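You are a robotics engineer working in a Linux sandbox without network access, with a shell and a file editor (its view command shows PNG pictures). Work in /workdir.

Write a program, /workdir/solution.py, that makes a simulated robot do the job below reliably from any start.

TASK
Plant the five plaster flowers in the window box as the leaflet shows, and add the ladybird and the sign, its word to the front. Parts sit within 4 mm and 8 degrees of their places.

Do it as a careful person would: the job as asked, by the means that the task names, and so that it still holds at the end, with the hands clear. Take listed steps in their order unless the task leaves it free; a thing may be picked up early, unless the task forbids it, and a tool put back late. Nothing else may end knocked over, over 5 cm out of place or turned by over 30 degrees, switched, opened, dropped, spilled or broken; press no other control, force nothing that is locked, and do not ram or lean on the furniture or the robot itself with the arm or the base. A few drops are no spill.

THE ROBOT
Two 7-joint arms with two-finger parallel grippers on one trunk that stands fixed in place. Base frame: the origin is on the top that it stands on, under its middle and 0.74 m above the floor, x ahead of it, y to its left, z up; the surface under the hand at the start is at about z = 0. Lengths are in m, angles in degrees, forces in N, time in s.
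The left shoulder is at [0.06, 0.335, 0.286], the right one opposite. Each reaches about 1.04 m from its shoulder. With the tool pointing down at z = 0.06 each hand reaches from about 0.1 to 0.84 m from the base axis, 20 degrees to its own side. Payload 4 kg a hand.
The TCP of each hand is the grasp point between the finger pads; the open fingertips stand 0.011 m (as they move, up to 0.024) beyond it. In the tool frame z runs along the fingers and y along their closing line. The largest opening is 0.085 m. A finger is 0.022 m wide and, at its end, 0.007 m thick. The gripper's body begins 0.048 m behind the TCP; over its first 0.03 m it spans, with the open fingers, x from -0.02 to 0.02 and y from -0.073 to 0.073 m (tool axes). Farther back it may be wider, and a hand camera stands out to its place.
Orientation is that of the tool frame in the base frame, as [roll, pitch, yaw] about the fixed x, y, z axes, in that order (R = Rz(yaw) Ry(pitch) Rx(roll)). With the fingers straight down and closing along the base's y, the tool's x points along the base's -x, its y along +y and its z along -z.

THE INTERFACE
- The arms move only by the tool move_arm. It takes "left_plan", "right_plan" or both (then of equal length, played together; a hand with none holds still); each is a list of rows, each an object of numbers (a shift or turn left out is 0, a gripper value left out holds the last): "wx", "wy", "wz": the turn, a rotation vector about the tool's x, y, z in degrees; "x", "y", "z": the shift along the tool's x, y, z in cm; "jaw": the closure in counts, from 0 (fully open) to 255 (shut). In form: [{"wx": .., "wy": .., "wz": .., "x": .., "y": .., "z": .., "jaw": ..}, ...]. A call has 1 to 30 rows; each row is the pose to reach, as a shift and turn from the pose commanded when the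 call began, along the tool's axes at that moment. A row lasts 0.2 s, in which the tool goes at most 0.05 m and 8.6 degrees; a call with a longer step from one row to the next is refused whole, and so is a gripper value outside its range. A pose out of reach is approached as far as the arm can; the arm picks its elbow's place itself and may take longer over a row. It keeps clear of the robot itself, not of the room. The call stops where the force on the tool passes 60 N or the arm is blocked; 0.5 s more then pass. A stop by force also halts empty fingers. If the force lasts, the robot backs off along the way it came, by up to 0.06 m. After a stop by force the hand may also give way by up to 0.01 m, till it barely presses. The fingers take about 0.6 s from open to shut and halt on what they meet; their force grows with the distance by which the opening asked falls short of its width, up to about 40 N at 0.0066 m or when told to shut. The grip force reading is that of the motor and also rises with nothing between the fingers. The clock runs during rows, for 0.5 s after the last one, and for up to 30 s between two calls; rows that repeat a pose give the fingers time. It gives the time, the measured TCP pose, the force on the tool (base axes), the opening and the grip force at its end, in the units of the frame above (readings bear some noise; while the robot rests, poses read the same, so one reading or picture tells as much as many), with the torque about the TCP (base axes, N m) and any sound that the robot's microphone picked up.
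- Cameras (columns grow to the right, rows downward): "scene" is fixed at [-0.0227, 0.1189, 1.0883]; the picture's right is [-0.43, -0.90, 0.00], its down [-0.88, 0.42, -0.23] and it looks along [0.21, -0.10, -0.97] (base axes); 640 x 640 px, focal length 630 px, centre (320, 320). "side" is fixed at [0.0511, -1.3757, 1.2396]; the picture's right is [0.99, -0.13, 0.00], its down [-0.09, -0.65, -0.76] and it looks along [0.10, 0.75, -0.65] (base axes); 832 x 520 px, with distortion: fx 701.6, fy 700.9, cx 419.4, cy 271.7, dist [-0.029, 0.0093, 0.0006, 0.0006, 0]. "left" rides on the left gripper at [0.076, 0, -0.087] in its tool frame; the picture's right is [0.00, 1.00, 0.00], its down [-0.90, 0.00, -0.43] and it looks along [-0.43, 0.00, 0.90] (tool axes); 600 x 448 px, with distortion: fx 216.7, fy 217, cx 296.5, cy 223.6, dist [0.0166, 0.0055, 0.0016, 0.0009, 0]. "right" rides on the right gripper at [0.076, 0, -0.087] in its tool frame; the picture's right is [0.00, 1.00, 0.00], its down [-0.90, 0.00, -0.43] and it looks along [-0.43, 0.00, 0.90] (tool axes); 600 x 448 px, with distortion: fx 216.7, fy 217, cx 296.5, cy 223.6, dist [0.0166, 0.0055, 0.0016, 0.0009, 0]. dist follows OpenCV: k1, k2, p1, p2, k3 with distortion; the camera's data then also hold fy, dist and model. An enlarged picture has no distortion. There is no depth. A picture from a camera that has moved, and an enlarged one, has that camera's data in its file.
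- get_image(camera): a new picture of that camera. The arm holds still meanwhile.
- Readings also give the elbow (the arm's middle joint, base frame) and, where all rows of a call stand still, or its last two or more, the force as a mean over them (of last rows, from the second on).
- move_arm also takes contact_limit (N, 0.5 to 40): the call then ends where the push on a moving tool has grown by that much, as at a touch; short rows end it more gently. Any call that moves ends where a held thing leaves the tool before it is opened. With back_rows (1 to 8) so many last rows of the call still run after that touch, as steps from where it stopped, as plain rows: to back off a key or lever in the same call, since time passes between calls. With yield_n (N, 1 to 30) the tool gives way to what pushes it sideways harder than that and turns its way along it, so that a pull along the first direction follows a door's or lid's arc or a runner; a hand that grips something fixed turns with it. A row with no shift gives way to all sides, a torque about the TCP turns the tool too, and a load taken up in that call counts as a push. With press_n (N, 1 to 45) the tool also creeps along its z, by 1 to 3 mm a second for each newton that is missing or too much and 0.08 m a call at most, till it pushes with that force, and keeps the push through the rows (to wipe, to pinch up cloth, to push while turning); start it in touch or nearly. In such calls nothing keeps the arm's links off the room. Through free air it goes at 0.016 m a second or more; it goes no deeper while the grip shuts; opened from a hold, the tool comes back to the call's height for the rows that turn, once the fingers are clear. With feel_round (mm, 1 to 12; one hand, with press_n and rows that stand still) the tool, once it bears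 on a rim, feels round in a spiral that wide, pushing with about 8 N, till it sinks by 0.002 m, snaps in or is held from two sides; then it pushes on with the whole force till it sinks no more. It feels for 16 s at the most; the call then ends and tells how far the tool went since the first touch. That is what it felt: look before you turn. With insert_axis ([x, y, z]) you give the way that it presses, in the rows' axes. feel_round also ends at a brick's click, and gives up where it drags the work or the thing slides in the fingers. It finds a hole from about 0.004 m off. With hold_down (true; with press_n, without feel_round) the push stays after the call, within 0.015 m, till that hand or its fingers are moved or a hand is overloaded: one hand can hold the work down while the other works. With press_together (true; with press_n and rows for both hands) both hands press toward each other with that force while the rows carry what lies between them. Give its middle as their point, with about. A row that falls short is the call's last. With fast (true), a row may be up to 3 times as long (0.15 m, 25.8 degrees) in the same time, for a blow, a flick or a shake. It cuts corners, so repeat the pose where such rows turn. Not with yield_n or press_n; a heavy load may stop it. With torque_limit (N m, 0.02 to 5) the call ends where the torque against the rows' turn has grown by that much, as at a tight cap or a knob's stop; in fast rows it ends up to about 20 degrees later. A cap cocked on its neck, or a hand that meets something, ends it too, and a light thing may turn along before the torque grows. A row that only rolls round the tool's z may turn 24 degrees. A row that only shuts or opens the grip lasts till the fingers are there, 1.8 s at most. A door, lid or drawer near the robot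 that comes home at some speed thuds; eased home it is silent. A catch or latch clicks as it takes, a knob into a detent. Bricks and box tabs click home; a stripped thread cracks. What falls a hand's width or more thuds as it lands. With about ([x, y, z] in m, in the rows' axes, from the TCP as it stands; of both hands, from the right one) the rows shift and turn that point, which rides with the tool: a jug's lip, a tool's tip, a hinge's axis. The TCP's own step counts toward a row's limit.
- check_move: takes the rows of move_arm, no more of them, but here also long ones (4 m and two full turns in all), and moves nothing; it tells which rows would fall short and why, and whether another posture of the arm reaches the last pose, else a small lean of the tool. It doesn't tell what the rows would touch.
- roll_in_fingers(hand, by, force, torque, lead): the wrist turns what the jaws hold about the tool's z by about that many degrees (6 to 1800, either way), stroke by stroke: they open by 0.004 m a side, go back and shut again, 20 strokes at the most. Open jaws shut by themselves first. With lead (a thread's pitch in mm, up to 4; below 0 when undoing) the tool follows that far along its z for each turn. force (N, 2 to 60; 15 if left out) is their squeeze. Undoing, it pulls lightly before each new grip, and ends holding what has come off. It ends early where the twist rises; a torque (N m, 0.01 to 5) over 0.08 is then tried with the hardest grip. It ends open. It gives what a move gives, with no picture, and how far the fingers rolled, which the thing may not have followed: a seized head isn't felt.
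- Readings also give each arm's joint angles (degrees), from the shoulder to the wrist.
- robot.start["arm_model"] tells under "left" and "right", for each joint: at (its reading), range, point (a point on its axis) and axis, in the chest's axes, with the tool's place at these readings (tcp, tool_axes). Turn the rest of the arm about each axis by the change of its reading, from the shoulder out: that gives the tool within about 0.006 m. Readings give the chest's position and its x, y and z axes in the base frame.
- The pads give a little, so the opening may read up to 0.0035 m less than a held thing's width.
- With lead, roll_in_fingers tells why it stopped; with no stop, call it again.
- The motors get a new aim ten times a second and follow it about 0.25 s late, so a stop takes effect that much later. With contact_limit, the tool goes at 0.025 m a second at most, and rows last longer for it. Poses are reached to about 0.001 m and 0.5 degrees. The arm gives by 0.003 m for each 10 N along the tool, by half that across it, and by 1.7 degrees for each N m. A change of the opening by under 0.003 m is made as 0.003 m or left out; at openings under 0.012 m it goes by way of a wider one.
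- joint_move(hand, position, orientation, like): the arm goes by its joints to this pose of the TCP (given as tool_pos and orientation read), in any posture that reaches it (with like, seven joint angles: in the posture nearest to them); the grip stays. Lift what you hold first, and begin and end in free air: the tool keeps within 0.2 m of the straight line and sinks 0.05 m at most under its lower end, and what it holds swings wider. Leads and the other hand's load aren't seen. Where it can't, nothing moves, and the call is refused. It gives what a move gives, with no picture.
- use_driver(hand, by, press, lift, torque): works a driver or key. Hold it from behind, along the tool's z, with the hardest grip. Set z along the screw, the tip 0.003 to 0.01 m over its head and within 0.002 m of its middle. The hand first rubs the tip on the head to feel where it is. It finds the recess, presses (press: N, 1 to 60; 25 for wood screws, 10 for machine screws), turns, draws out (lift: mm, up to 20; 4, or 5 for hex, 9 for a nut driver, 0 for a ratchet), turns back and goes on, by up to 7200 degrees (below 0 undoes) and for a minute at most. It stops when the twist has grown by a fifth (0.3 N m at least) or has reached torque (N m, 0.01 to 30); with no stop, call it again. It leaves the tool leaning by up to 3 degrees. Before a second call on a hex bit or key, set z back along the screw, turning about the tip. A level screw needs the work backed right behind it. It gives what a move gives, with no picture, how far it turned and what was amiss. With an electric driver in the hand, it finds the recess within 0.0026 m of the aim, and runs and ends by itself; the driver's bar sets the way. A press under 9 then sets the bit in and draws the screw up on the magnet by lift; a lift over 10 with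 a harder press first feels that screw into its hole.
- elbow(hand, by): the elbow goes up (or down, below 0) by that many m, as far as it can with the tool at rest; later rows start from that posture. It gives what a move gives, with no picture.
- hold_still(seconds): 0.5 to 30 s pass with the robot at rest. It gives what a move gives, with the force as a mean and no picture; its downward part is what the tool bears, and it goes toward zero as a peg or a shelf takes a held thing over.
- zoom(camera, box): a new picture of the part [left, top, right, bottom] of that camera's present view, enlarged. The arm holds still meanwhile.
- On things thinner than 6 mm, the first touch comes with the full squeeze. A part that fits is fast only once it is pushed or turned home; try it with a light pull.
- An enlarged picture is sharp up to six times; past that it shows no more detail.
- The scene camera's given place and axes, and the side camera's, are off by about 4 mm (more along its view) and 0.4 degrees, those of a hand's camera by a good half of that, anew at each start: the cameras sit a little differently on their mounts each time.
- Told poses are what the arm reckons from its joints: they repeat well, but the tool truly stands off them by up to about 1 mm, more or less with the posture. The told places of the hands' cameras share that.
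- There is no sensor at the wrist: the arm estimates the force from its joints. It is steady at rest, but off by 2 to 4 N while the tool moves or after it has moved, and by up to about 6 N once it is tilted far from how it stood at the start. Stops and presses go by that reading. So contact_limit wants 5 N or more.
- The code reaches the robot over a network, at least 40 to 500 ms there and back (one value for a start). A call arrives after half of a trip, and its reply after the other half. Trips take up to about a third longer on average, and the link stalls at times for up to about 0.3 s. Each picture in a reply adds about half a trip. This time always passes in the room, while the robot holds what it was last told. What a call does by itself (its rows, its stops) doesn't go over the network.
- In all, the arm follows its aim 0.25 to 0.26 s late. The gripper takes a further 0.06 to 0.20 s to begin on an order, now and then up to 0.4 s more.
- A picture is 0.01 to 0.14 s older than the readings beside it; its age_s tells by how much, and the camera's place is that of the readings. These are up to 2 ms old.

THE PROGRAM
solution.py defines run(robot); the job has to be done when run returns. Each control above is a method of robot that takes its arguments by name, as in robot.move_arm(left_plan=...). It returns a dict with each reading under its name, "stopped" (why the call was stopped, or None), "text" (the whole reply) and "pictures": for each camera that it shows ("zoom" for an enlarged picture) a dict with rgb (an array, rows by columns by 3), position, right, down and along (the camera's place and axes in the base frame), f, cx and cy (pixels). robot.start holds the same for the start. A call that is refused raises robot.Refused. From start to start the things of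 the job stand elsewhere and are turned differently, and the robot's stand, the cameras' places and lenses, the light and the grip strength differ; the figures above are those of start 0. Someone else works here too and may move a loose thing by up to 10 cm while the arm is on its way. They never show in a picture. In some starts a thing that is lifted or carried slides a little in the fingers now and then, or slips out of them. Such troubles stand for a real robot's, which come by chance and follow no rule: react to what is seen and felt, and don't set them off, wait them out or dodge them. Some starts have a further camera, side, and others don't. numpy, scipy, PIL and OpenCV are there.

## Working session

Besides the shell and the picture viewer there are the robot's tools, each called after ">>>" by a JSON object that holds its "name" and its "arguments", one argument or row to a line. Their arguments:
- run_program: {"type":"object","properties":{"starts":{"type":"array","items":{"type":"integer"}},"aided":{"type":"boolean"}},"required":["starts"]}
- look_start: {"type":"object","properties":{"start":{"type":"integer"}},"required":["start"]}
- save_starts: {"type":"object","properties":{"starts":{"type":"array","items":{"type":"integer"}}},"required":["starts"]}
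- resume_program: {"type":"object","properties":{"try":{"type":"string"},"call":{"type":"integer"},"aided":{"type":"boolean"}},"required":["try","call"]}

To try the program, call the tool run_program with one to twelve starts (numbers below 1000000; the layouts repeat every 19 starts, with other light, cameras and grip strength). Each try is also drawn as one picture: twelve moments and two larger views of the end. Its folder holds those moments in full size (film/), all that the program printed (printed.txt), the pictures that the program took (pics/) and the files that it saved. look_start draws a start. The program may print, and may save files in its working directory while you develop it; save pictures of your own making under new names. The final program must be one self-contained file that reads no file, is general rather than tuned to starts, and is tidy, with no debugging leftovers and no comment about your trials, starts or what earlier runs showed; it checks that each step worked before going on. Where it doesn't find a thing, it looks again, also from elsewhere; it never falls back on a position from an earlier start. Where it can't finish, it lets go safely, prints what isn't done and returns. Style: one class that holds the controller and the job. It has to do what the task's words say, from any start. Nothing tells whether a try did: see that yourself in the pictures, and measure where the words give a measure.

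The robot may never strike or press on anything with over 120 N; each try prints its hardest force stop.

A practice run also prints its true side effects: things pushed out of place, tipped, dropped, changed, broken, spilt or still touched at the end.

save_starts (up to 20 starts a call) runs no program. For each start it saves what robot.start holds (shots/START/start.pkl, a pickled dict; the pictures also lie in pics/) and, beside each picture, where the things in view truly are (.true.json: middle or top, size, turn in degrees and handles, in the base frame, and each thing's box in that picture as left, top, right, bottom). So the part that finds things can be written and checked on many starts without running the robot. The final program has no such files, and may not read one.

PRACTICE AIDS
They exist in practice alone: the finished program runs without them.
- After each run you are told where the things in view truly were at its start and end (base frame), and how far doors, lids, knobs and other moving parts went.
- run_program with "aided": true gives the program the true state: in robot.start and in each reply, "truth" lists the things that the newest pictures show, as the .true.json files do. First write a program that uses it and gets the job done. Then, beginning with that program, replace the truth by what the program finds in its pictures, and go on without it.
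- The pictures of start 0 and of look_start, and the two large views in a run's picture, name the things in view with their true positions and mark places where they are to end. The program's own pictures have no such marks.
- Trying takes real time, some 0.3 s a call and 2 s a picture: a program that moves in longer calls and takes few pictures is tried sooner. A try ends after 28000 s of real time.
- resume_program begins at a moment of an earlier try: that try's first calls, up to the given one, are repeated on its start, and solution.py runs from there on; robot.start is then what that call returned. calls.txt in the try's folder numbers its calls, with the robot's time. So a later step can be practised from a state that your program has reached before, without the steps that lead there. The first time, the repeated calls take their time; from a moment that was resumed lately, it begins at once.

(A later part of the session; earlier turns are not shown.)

```bash
cd /workdir && ls && wc -l src/*.py src_027/*.py && cat build.py
```

```text
a1.py
a2.py
a3.py
a4.py
a5.py
a6.py
a7.py
build.py
cal.pkl
cal14.pkl
cases020.pkl
cases024.pkl
cases025.pkl
cases027.pkl
ck.py
e1.py
e2.py
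e3.py
e4.py
e5.py
e6.py
e7.py
e8.py
f1.txt
f2.txt
fake.py
grid.py
heads.pkl
hv.py
ikfit.py
lady.pkl
lg.sh
log.txt
m1.py
m10.py
m11.py
m12.py
m13.py
m14.py
m15.py
m16.py
m17.py
m18.py
m2.py
m3.py
m4.py
m5.py
m6.py
m7.py
m8.py
m9.py
mc1.pkl
mc1.py
mc1.txt
mont.py
off.py
pics
plan.pkl
runs
shots
show.py
solution.py
src
src_020
src_025
src_027
st1.py
st2.py
st3.py
st4.py
st5.py
start0
sub.py
t.png
t1.py
t2.py
t3.py
t4.py
tab.py
v
vis.py
x1.py
xlib.py
    98 src/a_base.py
   139 src/b_shapes.py
   348 src/c_vision.py
   190 src/d_arm.py
   732 src/e_job.py
    95 src/z_dev.py
    94 src_027/a_base.py
   118 src_027/b_shapes.py
   333 src_027/c_vision.py
   184 src_027/d_arm.py
   714 src_027/e_job.py
    95 src_027/z_dev.py
  3140 total
import sys,glob
src=''.join(open(f).read() for f in sorted(glob.glob('/workdir/src/[a-e]_*.py')))
if 'dev' in sys.argv: src+='\n\n'+open('/workdir/src/z_dev.py').read()
for a in sys.argv[1:]:
    if a.endswith('.py'): src+='\n\n'+open(a).read()
open('/workdir/solution.py','w').write(src)
print(len(src.splitlines()),'lines')
```

```bash
cd /workdir && cat src/a_base.py src/b_shapes.py
```

```text
"""Plant the plaster window box: ladybird and sign, then stems, leaf pairs and flower heads.

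The hand cameras are calibrated on the box's rings. Every part is found by its colour, located by
fitting a solid model to its outline, measured again in the fingers together with its seat, and
checked after it has been let go. Lengths are in metres, except in the models (millimetres).
"""
from types import SimpleNamespace

import cv2
import numpy as np
from scipy.interpolate import CubicSpline
from scipy.ndimage import binary_erosion, gaussian_filter1d
from scipy.spatial import ConvexHull, cKDTree
from scipy.spatial.distance import cdist
from scipy.spatial.transform import Rotation

MM = 1e-3
DEG = np.pi / 180
UP = np.array([0.0, 0.0, 1.0])
HANDS = ('left', 'right')
CRUISE = 0.185    # the height at which hand and load pass over everything that is planted
SPARE = 0.014     # how much wider than a part the jaws open
BITE = 0.005      # how much narrower they are told to close; told to shut, they could crush the plaster
ENTRY = 0.005     # how far above its seat's mouth a part is lined up
TOUCHING = 50     # the cost of a pose at which hand or arm would touch something
HINTS = [(0, 0), (0, 0), (1.2, 0), (-1.2, 0), (0, 1), (0, -1)]    # where to aim after so many misses, in mm along the tool's x and y
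# Where a hand can look from: a spot and the headings of its camera's side.
LOOKOUTS = [('right', 0.3, -0.05, (0, -90, 180, 90)), ('right', 0.42, -0.3, (45, 135, -90)), ('left', 0.3, 0.1, (0, 90, 180, -90)),
            ('left', 0.36, 0.3, (0, -45, 180)), ('right', 0.12, -0.07, (45, 135)), ('left', 0.12, 0.07, (-45, -135)),
            ('right', 0.25, -0.52, (0, -90)), ('left', 0.28, 0.5, (0, 45))]
inv, norm = np.linalg.inv, np.linalg.norm


# ---------------------------------------------------------------- frames

def frame(x=0.0, y=0.0, z=0.0, yaw=0.0, pitch=0.0, roll=0.0):
    pose = np.eye(4)
    pose[:3, :3] = Rotation.from_euler('xyz', [roll, pitch, yaw], degrees=True).as_matrix()
    pose[:3, 3] = x, y, z
    return pose


def nudge(change):
    """The frame for a shift and a rotation vector, six numbers in all."""
    pose = np.eye(4)
    pose[:3, :3] = cv2.Rodrigues(np.array(change[3:6], float))[0]
    pose[:3, 3] = change[:3]
    return pose


def gap(start, end):
    """The shift and rotation vector from one frame to another, in the axes of the first."""
    step = inv(start) @ end
    return np.r_[step[:3, 3], Rotation.from_matrix(step[:3, :3]).as_rotvec()]


def carry(pose, points):
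    return np.asarray(points) @ pose[:3, :3].T + pose[:3, 3]


def raised(pose, height):
    return frame(z=height) @ pose


def heading(pose):
    return np.arctan2(pose[1, 0], pose[0, 0]) / DEG


def lying(pose):
    return pose[2, 2] < 0.9


def close(first, second, distance, angle):
    change = gap(first, second)
    return norm(change[:3]) < distance and norm(change[3:]) < angle * DEG


def nearest(poses, to):
    """The pose that is turned least against another."""
    return max(poses, key=lambda pose: np.trace(pose[:3, :3].T @ to[:3, :3]))


def halfway(start, end):
    return start @ nudge(gap(start, end) / 2)


def line(start, end, step):
    """Poses along the straight way from one to another, without the first."""
    change = gap(start, end)
    count = int(max(norm(change[:3]) / step, norm(change[3:]) / (6 * DEG))) + 1
    return [start @ nudge(change * k / count) for k in range(1, count + 1)]


def wrap(angle, period=360):
    return (angle + period / 2) % period - period / 2


# ---------------------------------------------------------------- models

def circle(radius, x=0.0, y=0.0):
    turn = np.arange(24) * 15 * DEG
    return np.c_[x + radius * np.cos(turn), y + radius * np.sin(turn)]


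def oblong(length, width, x=0.0, y=0.0):
    return np.array([[1, 1], [-1, 1], [-1, -1], [1, -1]]) * [length / 2, width / 2] + [x, y]


def all_round(values):
    """Values at equal angles, smoothly refined to one every six degrees."""
    values = list(values)
    return CubicSpline(np.linspace(0, 60, len(values) + 1), values + values[:1], bc_type='periodic')(np.arange(60))


def rosette(radii, fold=1):
    """A smooth outline from radii at equal angles, repeated fold times round the origin."""
    turn = np.arange(60) * 6 * DEG
    return all_round(list(radii) * fold)[:, None] * np.c_[np.cos(turn), np.sin(turn)]


def loft(material, outline, *levels):
    """An outline drawn up through levels, each a height or a (height, scale)."""
    levels = [level if isinstance(level, tuple) else (level, 1) for level in levels]
    return material, MM * np.array([np.c_[outline * scale, np.full(len(outline), z)] for z, scale in levels])


def thicken(rings, axis):
    """Put points between those of a loft, so that none is over 5 mm from the next."""
    rings = np.moveaxis(rings, axis, 0)
    rings = np.concatenate([rings, rings[:1]]) if axis else rings
    rows = [np.linspace(a, b, int(norm(a - b, axis=1).max() / 0.005) + 1, endpoint=False) for a, b in zip(rings, rings[1:])]
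    return np.moveaxis(np.concatenate(rows + [rings[-1:]]), 0, axis)


def solid(*pieces):
    """Lofts listed from the bottom up, with points all over their sides."""
    skin = np.vstack([thicken(thicken(rings, 0), 1).reshape(-1, 3) for _, rings in pieces])
    return SimpleNamespace(pieces=pieces, skin=skin, middle=(skin.min(0) + skin.max(0)) / 2)


def moved(shape, pose):
    """The pieces of a solid, set at a pose."""
    return [(material, carry(pose, rings)) for material, rings in shape.pieces]


def kind(name, colour, fold, pivot, reach, *pieces, foot=(), tinges=()):
    """A sort of part. It looks the same fold times in a turn, and is gripped at the height pivot with the
    fingertips reaching that much farther. Its foot is hidden while it stands in a socket. Seen from the hand
    that holds it, sheen and shade may give it the colour of the materials in tinges."""
    return SimpleNamespace(name=name, colour=colour, tinges=tinges, fold=fold, pivot=pivot * MM, reach=reach * MM,
                           shape=solid(*foot, *pieces), shown=solid(*pieces))


def rests(kind):
    """The poses in which a part can come to rest on the table: on each face of its hull that has its middle above it."""
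    planes, middle = ConvexHull(kind.shape.skin).equations, kind.shape.skin.mean(0)
    feet = middle - (planes[:, :3] @ middle + planes[:, 3])[:, None] * planes[:, :3]
    found = [np.eye(4)]
    for plane in planes[(feet @ planes[:, :3].T + planes[:, 3]).max(1) < 1e-5]:
        if all(pose[2, :3] @ plane[:3] > -0.97 for rest in found for pose in alike(kind, rest)):
            found.append(frame(z=-plane[3], roll=np.arccos(np.clip(-plane[2], -1, 1)) / DEG) @ frame(yaw=np.arctan2(-plane[0], -plane[1]) / DEG))
    return found


def alike(kind, pose):
    """All poses in which a part looks as it does in this one."""
    return [pose @ frame(yaw=turn) for turn in np.arange(kind.fold) * 360 / kind.fold]


def turns(kind):
    """The turns at which to try the outline of an upright part."""
    return [0] if kind.fold == 24 else [-6, 0, 6] if kind is SIGN else np.arange(0, 360 / kind.fold, 10)


def head(name, colour, fold, radii, *levels):
    return kind(name, colour, fold, 16, 9, loft('green', circle(12.4), (0, .92), 1, 11),
                loft(colour, rosette(radii, fold), 11, *levels))


def stem(name, length):
    return kind(name, 'green', 24, length - 13, 15, loft('green', circle(5), 27, 42.3), loft('green', circle(8), 42.3, 52.3),
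                loft('green', circle(5), 52.3, length - 2, (length, .66)),
                foot=[loft('green', circle(5), (0, .8), 1, 27)], tinges=['ring'])


DAISY = [21.0, 20.8, 20.2, 18.3, 16.0, 15.0, 16.0, 18.3, 20.2, 20.8]
YELLOW = head('yellow daisy', 'yellow', 6, DAISY, 19, (21.7, .843))
PINK = head('pink daisy', 'pink', 6, DAISY, 19, (21.7, .843))
STAR = head('blue star', 'blue', 5, [15.0, 16.5, 19.2, 21.7, 19.2, 16.5, 15.0, 14.0, 13.5, 13.3, 13.5, 14.0], 20, (21.3, .927))
ROSE = head('red rose', 'red', 1,
            [18.1, 17.5, 17.2, 17.5, 18.3, 19.6, 21.0, 21.6, 21.6, 20.8, 19.3, 16.6, 15.2, 17.1, 19.6,
             20.7, 21.4, 21.3, 20.5, 19.4, 18.3, 17.6, 17.2, 17.4, 18.1, 19.5, 21.3, 21.7, 20.6, 19.3], 19.5, (20.5, .97))
BUD_TOP = all_round([23.9, 21.7, 22.8, 22.3, 21.4, 23.4, 21.7, 21.1, 22.2, 23.3])
BUD = head('purple bud', 'purple', 1,
           [17.9, 18.0, 18.4, 19.1, 20.2, 21.4, 22.0, 20.8, 19.4, 18.5, 18.1, 18.1, 18.6, 19.5, 20.6,
            21.7, 22.0, 21.2, 19.3, 17.1, 15.1, 14.6, 15.6, 19.8, 23.9, 22.1, 20.1, 19.4, 19.0, 18.1], BUD_TOP - 1, (BUD_TOP, .97))
SHORT, MEDIUM, LONG = stem('short stem', 88), stem('medium stem', 114), stem('long stem', 140)
BLADE = np.array([[8, 5], [11, 6.9], [15, 8], [19, 7.8], [23, 6.2], [26, 3.5], [28.2, 0]])
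BLADE = np.vstack([BLADE, BLADE[-2::-1] * [1, -1]])
LEAF = kind('leaf pair', 'green', 2, 8.5, 5.5, loft('green', circle(10.5), (0, .9), 1, 12.4, (13, .95)),
            loft('green', BLADE, 6.7, 11.1), loft('green', -BLADE, 6.7, 11.1))
SHELL = rosette([15.4, 15.7, 16.4, 16.9, 17.5, 17.0, 17.0, 18.1, 17.1, 16.2, 15.3, 15.2, 15.5, 16.0, 16.5, 16.9, 16.3, 15.7, 15.4, 15.2])
DOTS = [(2.3, -6.2, 5.3), (2.6, -6.8, -3.8), (2.6, 0.5, -8.3), (2.1, 5.6, 6.7), (2.1, 6.0, -1.2)]
LADYBIRD = kind('ladybird', 'red', 1, 10, 6, loft('black', SHELL, 0, 7), loft('red', SHELL, 7, 13, (15.3, .955), (18.5, .7)),
                *[loft('black', circle(*dot), 19.3) for dot in DOTS])
SIGN = kind('sign', 'white', 1, 28, 10,
            loft('white', oblong(63.6, 10), (11, (.843, .9)), (12.5, (.953, 1)), 16, 36, (39.5, (.953, 1)), (41, (.843, .9))),
            foot=[loft('white', oblong(49.6, 10), (0, (.98, .9)), 0.5, 11)], tinges=['steel'])

ROW = [-120, -60, 0, 60, 120]
PLANTER = solid(loft('clay', oblong(299, 110.6), 0, 40.5), loft('soil', oblong(289, 100.6), 40),
                loft('clay', oblong(53.3, 13.5, -60, -36), 40),
                *[loft('ring', circle(11.15, x, 22), 40) for x in ROW], *[loft('hole', circle(6.6, x, 22), 40) for x in ROW])
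PEG = solid(loft('white', circle(5), 0, 5, (6, .8)))
RACK = solid(loft('wood', oblong(140, 200), 0, 35))
POST = solid(loft('steel', circle(50), 0, 50), loft('steel', circle(32), 50, 80), loft('steel', oblong(180, 70, -20), 80, 100))

# What stands in the rack, and where.
BAYS = [(kind, frame(x * MM, y * MM, z * MM)) for kind, x, y, z in [
    (LONG, -35, 72, 8), (MEDIUM, -35, 22, 8), (MEDIUM, 35, 72, 8), (SHORT, 35, 22, 8), (SHORT, 0, -23.3, 8), (SIGN, 0, -73.5, 24)]]


def leaflet():
    """The steps in their order: the part, its place in the planter, how deep it goes in or on, and what has to be there first."""
    def step(kind, x, y, z, depth, yaw=0, *needs):
        return SimpleNamespace(kind=kind, place=frame(x * MM, y * MM, z * MM, yaw), depth=depth * MM,
                               needs=needs, host=needs[0] if needs else None, part=None, misses=0, hope=0)

    lengths = [88, 114, 140, 114, 88]
    stems = [step(kind, x, 22, 16, 24) for kind, x in zip([SHORT, MEDIUM, LONG, MEDIUM, SHORT], ROW)]
    leaves = [step(LEAF, ROW[k], 22, 68.3, lengths[k] - 52.3, 35, stems[k]) for k in range(5)]
    heads = [step(kind, ROW[k], 22, lengths[k] + 5, 11, 0, stems[k], leaves[k]) for k, kind in enumerate([YELLOW, BUD, ROSE, STAR, PINK])]
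    return [step(LADYBIRD, 87.8, -29.6, 40, 6, -4.4), step(SIGN, -60, -36, 29, 11),
            *[each[k] for each in (stems, leaves) for k in (2, 1, 3, 0, 4)], *[heads[k] for k in (0, 4, 1, 3, 2)]]
```

```bash
cd /workdir && cat src/c_vision.py
```

```text
# ---------------------------------------------------------------- pictures

# Each material is a stretch in the plane (share of red, share of blue), from light to shade.
COLOURS = {
    'table': (.305, .345, .270, .375), 'white': (.322, .342, .345, .315),
    'soil': (.362, .300, .390, .272), 'wood': (.395, .255, .440, .210),
    'clay': (.450, .240, .540, .165), 'red': (.550, .220, .730, .110),
    'yellow': (.430, .160, .520, .070), 'ring': (.335, .272, .340, .240),
    'green': (.268, .268, .280, .190), 'pink': (.385, .338, .430, .312),
    'purple': (.335, .410, .300, .480), 'blue': (.210, .460, .130, .550),
    'steel': (.318, .352, .290, .392)}
TABLE_TINT = np.exp([-0.27, 0.0, 0.01])


def colour_tables():
    """For each material, how surely each of 256 x 256 chromaticities belongs to it."""
    grid = (np.indices((256, 256)).reshape(2, -1).T + 0.5) / 256
    far = {}
    for name, ends in COLOURS.items():
        start, way = np.array(ends[:2]), np.subtract(ends[2:], ends[:2])
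        far[name] = norm(grid - start - np.clip((grid - start) @ way / (way @ way), 0, 1)[:, None] * way, axis=1)
    return {name: np.float32(0.5 + 0.5 * np.tanh((np.min([far[o] for o in far if o != name], 0) - far[name]) / 0.016))
            for name in far}


MEMBERSHIP = colour_tables()


def white_balance(rgb):
    """Channel gains that give the table top its usual tint."""
    hue, saturation, value = cv2.split(cv2.cvtColor(rgb, cv2.COLOR_RGB2HSV))
    table = (hue > 75) & (hue < 105) & (saturation > 30) & (value > 60)
    if table.mean() < 0.03:
        return np.ones(3)
    tint = np.median(rgb[table], axis=0)
    return TABLE_TINT * tint[1] / tint


def told_frame(picture):
    told = frame(*picture['position'])
    told[:3, :3] = Rotation.from_matrix(np.array([picture['right'], picture['down'], picture['along']]).T).as_matrix()
    return told


def make_view(picture, gains, told, mount):
    """A picture as a pinhole view. mount is the camera's true frame in its told frame."""
    rgb = np.ascontiguousarray(picture['rgb'], np.uint8)
    focal, centre = picture['f'], np.array([picture['cx'], picture['cy']]) - 0.5
    if picture.get('dist') is not None:
        lens = np.array([[focal, 0, centre[0]], [0, picture.get('fy', focal), centre[1]], [0, 0, 1]])
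        pinhole = np.array([[focal, 0, centre[0]], [0, focal, centre[1]], [0, 0, 1]])
        rgb = cv2.undistort(rgb, lens, np.array(picture['dist'], float), None, pinhole)
    light = cv2.GaussianBlur(np.float32(rgb * gains), (0, 0), 0.7) + 4
    share = np.uint16(255.99 * light / light.sum(2, keepdims=True))
    return SimpleNamespace(rgb=rgb, code=share[..., 0] * 256 + share[..., 2], focal=focal, centre=centre,
                           size=np.array(rgb.shape[1::-1]), told=told, pose=told @ mount, sure={},
                           tool=np.eye(4), screens=np.zeros((0, 6)))


def likeness(view, colour):
    """How surely each pixel shows that material, from 0 to 1."""
    if colour not in view.sure:
        view.sure[colour] = MEMBERSHIP[colour][view.code]
        if colour in ('white', 'table'):
            view.sure[colour] *= np.clip((view.rgb[..., 1] - np.float32(40)) / 20, 0, 1)
    return view.sure[colour]


def pixels(view, local):
    """Where points given in the camera's own frame fall in the picture."""
    return local[..., :2] / np.maximum(local[..., 2:], 1e-3) * view.focal + view.centre


def project(view, points):
    return pixels(view, carry(inv(view.pose), points))


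def sight(view, spots):
    """The directions, in the camera's frame, in which these pixels look."""
    flat = (np.asarray(spots, float) - view.centre) / view.focal
    return np.concatenate([flat, np.ones(flat.shape[:-1] + (1,))], -1)


def on_level(view, spots, height):
    ways = sight(view, spots) @ view.pose[:3, :3].T
    return view.pose[:3, 3] + ways * (height - view.pose[2, 3]) / ways[..., 2:]


def sample(image, spots, outside=0.0):
    spots = np.float32(spots)
    return cv2.remap(image, spots[..., 0], spots[..., 1], cv2.INTER_LINEAR, borderValue=outside)


def draw(view, shape, local, colour, corner, size, scale):
    """The visible area of one material of a solid, in a window of the picture."""
    canvas = np.zeros((int(size[1] * scale), int(size[0] * scale)), np.uint8)
    from_above = inv(local)[2, 3] > shape.middle[2]
    for material, rings in shape.pieces if from_above else shape.pieces[::-1]:
        spots = np.int32(np.round(np.clip((pixels(view, carry(local, rings)) - corner) * scale, -2e4, 2e4) * 16))
        after, value = np.roll(spots, 1, axis=1), int(material == colour)
        for ring in spots:
            cv2.fillPoly(canvas, [ring], value, shift=4)
        for side in np.stack([spots[:-1], after[:-1], after[1:], spots[1:]], 2).reshape(-1, 4, 2):
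            cv2.fillConvexPoly(canvas, side, value, shift=4)
    return canvas


def window(view, shape, local, margin):
    """The corner and size of the part of the picture that holds a solid."""
    spots = pixels(view, carry(local, shape.skin))
    low = np.clip(np.floor(spots.min(0) - margin), 0, view.size - 2).astype(int)
    return low, np.clip(np.ceil(spots.max(0) + margin), low + 2, view.size).astype(int) - low


def screened(view, points):
    """Which points, given in the camera's frame, lie behind the fingers or their load."""
    eye, boxes = inv(view.tool) @ view.pose, np.vstack([view.screens, view.screens * [1, -1, 1, 1, 1, 1]])
    ways = (points @ eye[:3, :3].T)[:, None] + 1e-9
    sides = [(boxes[:, :3] + side * boxes[:, 3:] - eye[:3, 3]) / ways for side in (-1, 1)]
    return (np.minimum(*sides).max(2) < np.minimum(np.maximum(*sides).min(2), 1)).any(1)


def border(view, shape, local, colour):
    """Points on the predicted border of a material: pixels, outward normals, places on the solid."""
    corner, size = window(view, shape, local, 4)
    scale = float(np.clip(500 / size.max(), 1, 5))
    canvas = draw(view, shape, local, colour, corner, size, scale)
    spots, normals = [np.zeros((0, 2))], [np.zeros((0, 2))]
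    for line in cv2.findContours(canvas, cv2.RETR_LIST, cv2.CHAIN_APPROX_NONE)[0]:
        if len(line) > 20:
            line = line[:, 0].astype(float)
            way = gaussian_filter1d(line, 3, axis=0, order=1, mode='wrap')[::4]
            spots.append(gaussian_filter1d(line, 1.5, axis=0, mode='wrap')[::4] / scale + corner)
            normals.append(way[:, ::-1] * [-1, 1] / (norm(way, axis=1, keepdims=True) + 1e-9))
    spots, normals = np.vstack(spots), np.vstack(normals)
    inside = ((spots > 4) & (spots < view.size - 5)).all(1)
    spots, normals, skin = spots[inside], normals[inside], carry(local, shape.skin)
    points = sight(view, spots) * skin[cKDTree(pixels(view, skin)).query(spots)[1], 2:]
    shown = ~screened(view, points)
    return spots[shown], normals[shown], carry(inv(local), points[shown])


def find_edges(view, colour, spots, normals, reach):
    """How far along each normal the material really ends (pixels), and whether it ends there at all."""
    steps = np.arange(-2 * int(reach) - 10, 2 * int(reach) + 11) / 2
    lines = spots[:, None] + normals[:, None] * steps[:, None]
    sure = sample(likeness(view, colour), lines)
    slope = norm(gaussian_filter1d(sample(np.float32(view.rgb), lines), 1.5, axis=1, order=1), axis=2)[:, 5:-5]
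    drop, steps = np.clip(sure[:, :-10] - sure[:, 10:], 0, 1), steps[5:-5]
    best = (slope * drop * np.exp(-(steps / (reach + 2)) ** 2)).argmax(1)
    weight = (slope * drop) ** 2 * (abs(steps - steps[best, None]) <= 2) + 1e-12
    rows = np.arange(len(spots))
    return weight @ steps / weight.sum(1), (drop[rows, best] > 0.3) & (slope[rows, best] > 1)


def refine(sights, places, spread, reach):
    """Fit numbers to the edges in pictures.

    sights lists (view, solid, material); places(numbers) gives each solid's frame in its camera;
    spread tells how far each number may lie from zero, reach how far off the edges may be at first.
    Returns the numbers and, for each sight, the share of its border that was confirmed.
    A further number takes up how much thicker or thinner the light makes everything look.
    """
    spread = np.r_[spread, 0.15 * MM]
    scaled, noise = np.zeros(len(spread)), 0.25 * MM
    for reach in np.geomspace(reach, 0.7 * MM, 5):
        marks = []
        for (view, shape, colour), local in zip(sights, places((scaled * spread)[:-1])):
            spots, normals, anchors = border(view, shape, local, colour)
            grain = carry(local, anchors)[:, 2] / view.focal
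            shift, found = np.zeros(0), np.zeros(0, bool)
            if len(spots):
                shift, found = find_edges(view, colour, spots, normals, max(reach / np.median(grain), 1))
            marks.append((view, anchors[found], normals[found], (spots + normals * shift[:, None])[found],
                          grain[found], len(spots)))

        def misses(values):
            return [((pixels(view, carry(local, anchors)) - edges) * normals).sum(1) * grain + values[-1] * spread[-1]
                    for (view, anchors, normals, edges, grain, _), local in zip(marks, places((values * spread)[:-1]))]

        for _ in range(3):
            miss = np.concatenate(misses(scaled))
            slopes = np.array([np.concatenate(misses(scaled + step)) - miss for step in np.eye(len(spread)) * 1e-3]) / 1e-3
            weight = 1 / (1 + (miss / max(reach / 3, noise)) ** 2) ** 2 / noise ** 2
            weight *= min(1, 30 * len(sights) / max(len(miss), 1))
            scaled -= np.linalg.solve((slopes * weight) @ slopes.T + np.eye(len(spread)), (slopes * weight) @ miss + scaled)
    confirmed = [np.sum(abs(miss) < np.maximum(0.6 * MM, mark[4])) / max(mark[5], 1)
                 for miss, mark in zip(misses(scaled), marks)]
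    return (scaled * spread)[:-1], confirmed


def fit(view, shape, colours, pose, spread, reach, about=None):
    """A solid's pose from its edges, and the confirmed share of them. spread is in the axes of about."""
    about = pose if about is None else about
    seen, rest = inv(view.pose) @ about, inv(about) @ pose
    change, shares = refine([(view, shape, colour) for colour in colours],
                            lambda values: [seen @ nudge(values) @ rest] * len(colours), spread, reach)
    return about @ nudge(change) @ rest, max(shares)


def in_sight(view, shape, pose):
    """The share of a solid that lies within the picture."""
    spots = project(view, carry(pose, shape.skin))
    return ((spots > 2) & (spots < view.size - 3)).all(1).mean()


def overlap(view, shape, colours, pose, reach):
    """Slide a solid's outline over a picture by up to reach: how well it covers its colours at best, and its pose there."""
    local, middle = inv(view.pose) @ pose, carry(pose, shape.middle)
    distance = carry(local, shape.middle)[2]
    if distance < 0.03 or in_sight(view, shape, pose) < 0.3:
        return 0.0, pose
    size = window(view, shape, local, 2)[1]
    scale = min(2, 90 / size.max())
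    halo, slack = int(0.2 * size.min() * scale) + 2, int(reach * view.focal / distance * scale)
    corner, size = window(view, shape, local, 2)
    corner, size, score = corner - halo / scale, size + 2 * halo / scale, 0
    for colour in colours:
        outline = draw(view, shape, local, colour, corner, size, scale)
        around = cv2.dilate(outline, cv2.getStructuringElement(cv2.MORPH_ELLIPSE, (2 * halo + 1,) * 2)) - outline
        area = cv2.warpAffine(likeness(view, colour), np.c_[np.eye(2) * scale, slack - corner * scale],
                              (outline.shape[1] + 2 * slack, outline.shape[0] + 2 * slack))
        inside, outside = (cv2.matchTemplate(area, np.float32(mask), cv2.TM_CCORR) for mask in (outline, around))
        score = score + inside / (outline.sum() + outside + 1) / len(colours)
    _, best, _, spot = cv2.minMaxLoc(score)
    there = on_level(view, project(view, middle) + (np.array(spot) - slack) / scale, middle[2])
    return best, frame(*(there - middle)) @ pose


def recognise(view, shape, colours, pose, turns, reach):
    """Find a thing near a pose, turned by about one of turns: its pose, its overlap and the confirmed share of its edges."""
    def best_first(tries):
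        return [pose for _, pose in sorted(tries, key=lambda found: -found[0])]

    span = np.ptp(shape.skin, axis=0).max()
    start = frame(*carry(pose, shape.middle))
    tries = best_first(overlap(view, shape, colours, start @ frame(yaw=turn) @ inv(start) @ pose, reach) for turn in turns)
    results = []
    for pose in tries[:4]:
        pose = overlap(view, shape, colours, pose, span / 8)[1]
        pose, share = fit(view, shape, colours, pose, [.005, .005, 0, 0, 0, .15], 2 * MM + span / 50, frame(*carry(pose, shape.middle)))
        results.append((pose, overlap(view, shape, colours, pose, 0)[0], share))
    return max(results, key=lambda result: result[1] + result[2] / 2)


def recognise_loose(view, kind, point, fallen, before=None):
    """Like recognise, for a part on the table that is seen near a point, upright unless it has fallen. In doubt it lies as before."""
    def merit(found):
        pose, cover, share = found
        return cover + share / 2 + 0.06 * (before is not None and close(before, nearest(alike(kind, pose), before), 0.008, 10))

    results = []
    for rest in rests(kind) if fallen else [np.eye(4)]:
        middle = carry(rest, kind.shape.middle)
        start = frame(*on_level(view, project(view, point), middle[2]) - middle) @ rest
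        results.append(recognise(view, kind.shape, [kind.colour], start,
                                 range(0, 360, 10) if lying(rest) or kind is SIGN else turns(kind), 0.02))
    return max(results, key=merit)


def in_fingers(view, kind, pose):
    """The pose of a held part that was last at this one, and the confirmed share of its edges.

    The simplest account that fits is taken: it has only twisted a little, it has slid along the fingers, or it has also swung.
    """
    looks = np.minimum(sum(likeness(view, colour) for colour in (kind.colour, *kind.tinges)), 1)
    view = SimpleNamespace(**{**vars(view), 'screens': view.screens[:-1], 'sure': {kind.colour: looks}})
    pads = view.tool @ frame(z=carry(inv(view.tool) @ pose, [0, 0, kind.pivot])[2])

    def fitted(start, along, swing, about=pads):
        spread = [0.001 + swing / 25, 0.001, along, 0.006, 0.006 + swing, 0.06]
        return fit(view, kind.shape, [kind.colour], start, spread, 2.5 * MM, about)

    twists = {twist: fitted(pose @ frame(yaw=twist), 0.0003, 0, pose @ frame(z=kind.pivot)) for twist in (0, -8, 8)}
    best, share = twists[max(twists, key=lambda twist: twists[twist][1] - abs(twist) / 200)]
    pose = pose @ frame(yaw=heading(inv(pose) @ best) * (share > 0.6))
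    slides = {slide: fitted(frame(*pads[:3, 2] * slide) @ pose, 0.004, 0) for slide in (0, -0.005, 0.005, 0.01)}
    slid = slides[max(slides, key=lambda slide: slides[slide][1] - 10 * abs(slide))]
    if slid[1] > share - 0.03 and not close(best, slid[0], 0.002, 90):
        best, share = slid
    if share < 0.55:
        swings = np.arange(-8, 9) * (2.5 if kind.fold == 24 else 5)
        tries = [overlap(view, kind.shape, [kind.colour], pads @ frame(pitch=swing) @ inv(pads) @ pose, 0.012) for swing in swings]
        swung = max((fitted(start, 0.004, 0.1) for _, start in sorted(tries, key=lambda found: -found[0])[:3]), key=lambda found: found[1])
        if swung[1] > share + 0.15:
            best, share = swung
    return best, share


def patches(view, colour, height, least, most):
    """Patches of a colour whose area at that height lies within bounds: the middle of each, and how much table surrounds it."""
    count, labels, boxes, middles = cv2.connectedComponentsWithStats(np.uint8(likeness(view, colour) > 0.5))
    found = []
    for k in np.flatnonzero(boxes[1:, 4] > 20) + 1:
        middle, right, below = on_level(view, middles[k] + [[0, 0], [1, 0], [0, 1]], height)
        area = boxes[k, 4] * norm(np.cross(right - middle, below - middle))
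        if least < area < most and carry(inv(view.pose), middle)[2] > 0 and norm(middle[:2] - [0.25, 0]) < 0.75:
            inner = cv2.dilate(np.uint8(labels == k), np.ones((7, 7)))
            found.append((middle, likeness(view, 'table')[cv2.dilate(inner, np.ones((7, 7))) > inner].mean()))
    return found


def lettering(view, pose):
    """The share of letters on that face of the sign which is turned to the camera, and whether it is taken for the front."""
    front = carry(inv(pose), view.pose[:3, 3])[1] < 0
    x, z = np.meshgrid(np.arange(-22, 22, 0.3), np.arange(20, 34, 0.3))
    face = sample(np.float32(view.rgb[..., 1]), project(view, carry(pose, MM * np.stack([x, 0 * x + (-5 if front else 5), z], -1))))
    face = cv2.GaussianBlur(face, (0, 0), 1)
    return (face < 0.88 * cv2.morphologyEx(face, cv2.MORPH_CLOSE, np.ones((1, 13)))).mean(), front


def faces_away(view, pose):
    """Whether the sign's word is on the other face than this pose has it."""
    letters, front = lettering(view, pose)
    return (letters > 0.08) != front


GRID = np.stack(np.meshgrid(np.arange(-0.12, 0.84, 0.008), np.arange(-0.72, 0.76, 0.008),
                            np.arange(0, 0.27, 0.015), indexing='ij'), -1)


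def seen_through(views):
    """Which points of GRID are known to be empty, because a camera sees the table through them."""
    empty = np.zeros(GRID.shape[:3], bool)
    for view in views:
        table = cv2.medianBlur(np.float32(likeness(view, 'table') > 0.7), 5)
        spots = np.clip(project(view, GRID), -9, 9999).reshape(len(GRID), -1, 2)
        empty |= sample(table, spots).reshape(empty.shape) > 0.9
    return empty


def table_ends(views):
    """The x and the y at which the table top ends, at the walls behind and on the left."""
    top = cv2.morphologyEx(np.uint8(seen_through(views)[..., 0]), cv2.MORPH_OPEN, np.ones((5, 5)))
    return GRID[top.sum(1) > 25][-1, 0, 0, 0], GRID[0, top.sum(0) > 25][-1, 0, 1]


def other_things(views, known):
    """Points on whatever else may stand on the table. It is taken to be low in front and to lean back, like the leaflet."""
    filled = ~seen_through(views)
    ground = filled[..., 0] & (cKDTree(known[:, :2]).query(GRID[:, :, 0, :2])[0] > 0.016)
    ground = cv2.morphologyEx(np.uint8(ground), cv2.MORPH_OPEN, np.ones((3, 3))) > 0
    x = GRID[:, :, 0, 0]
    behind = x - np.maximum.accumulate(np.where(ground, x[0], x))
    filled &= ground[..., None] & (GRID[..., 2] < 0.05 + 2.5 * behind[..., None])
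    return GRID[filled & ~binary_erosion(filled, border_value=1)]
```

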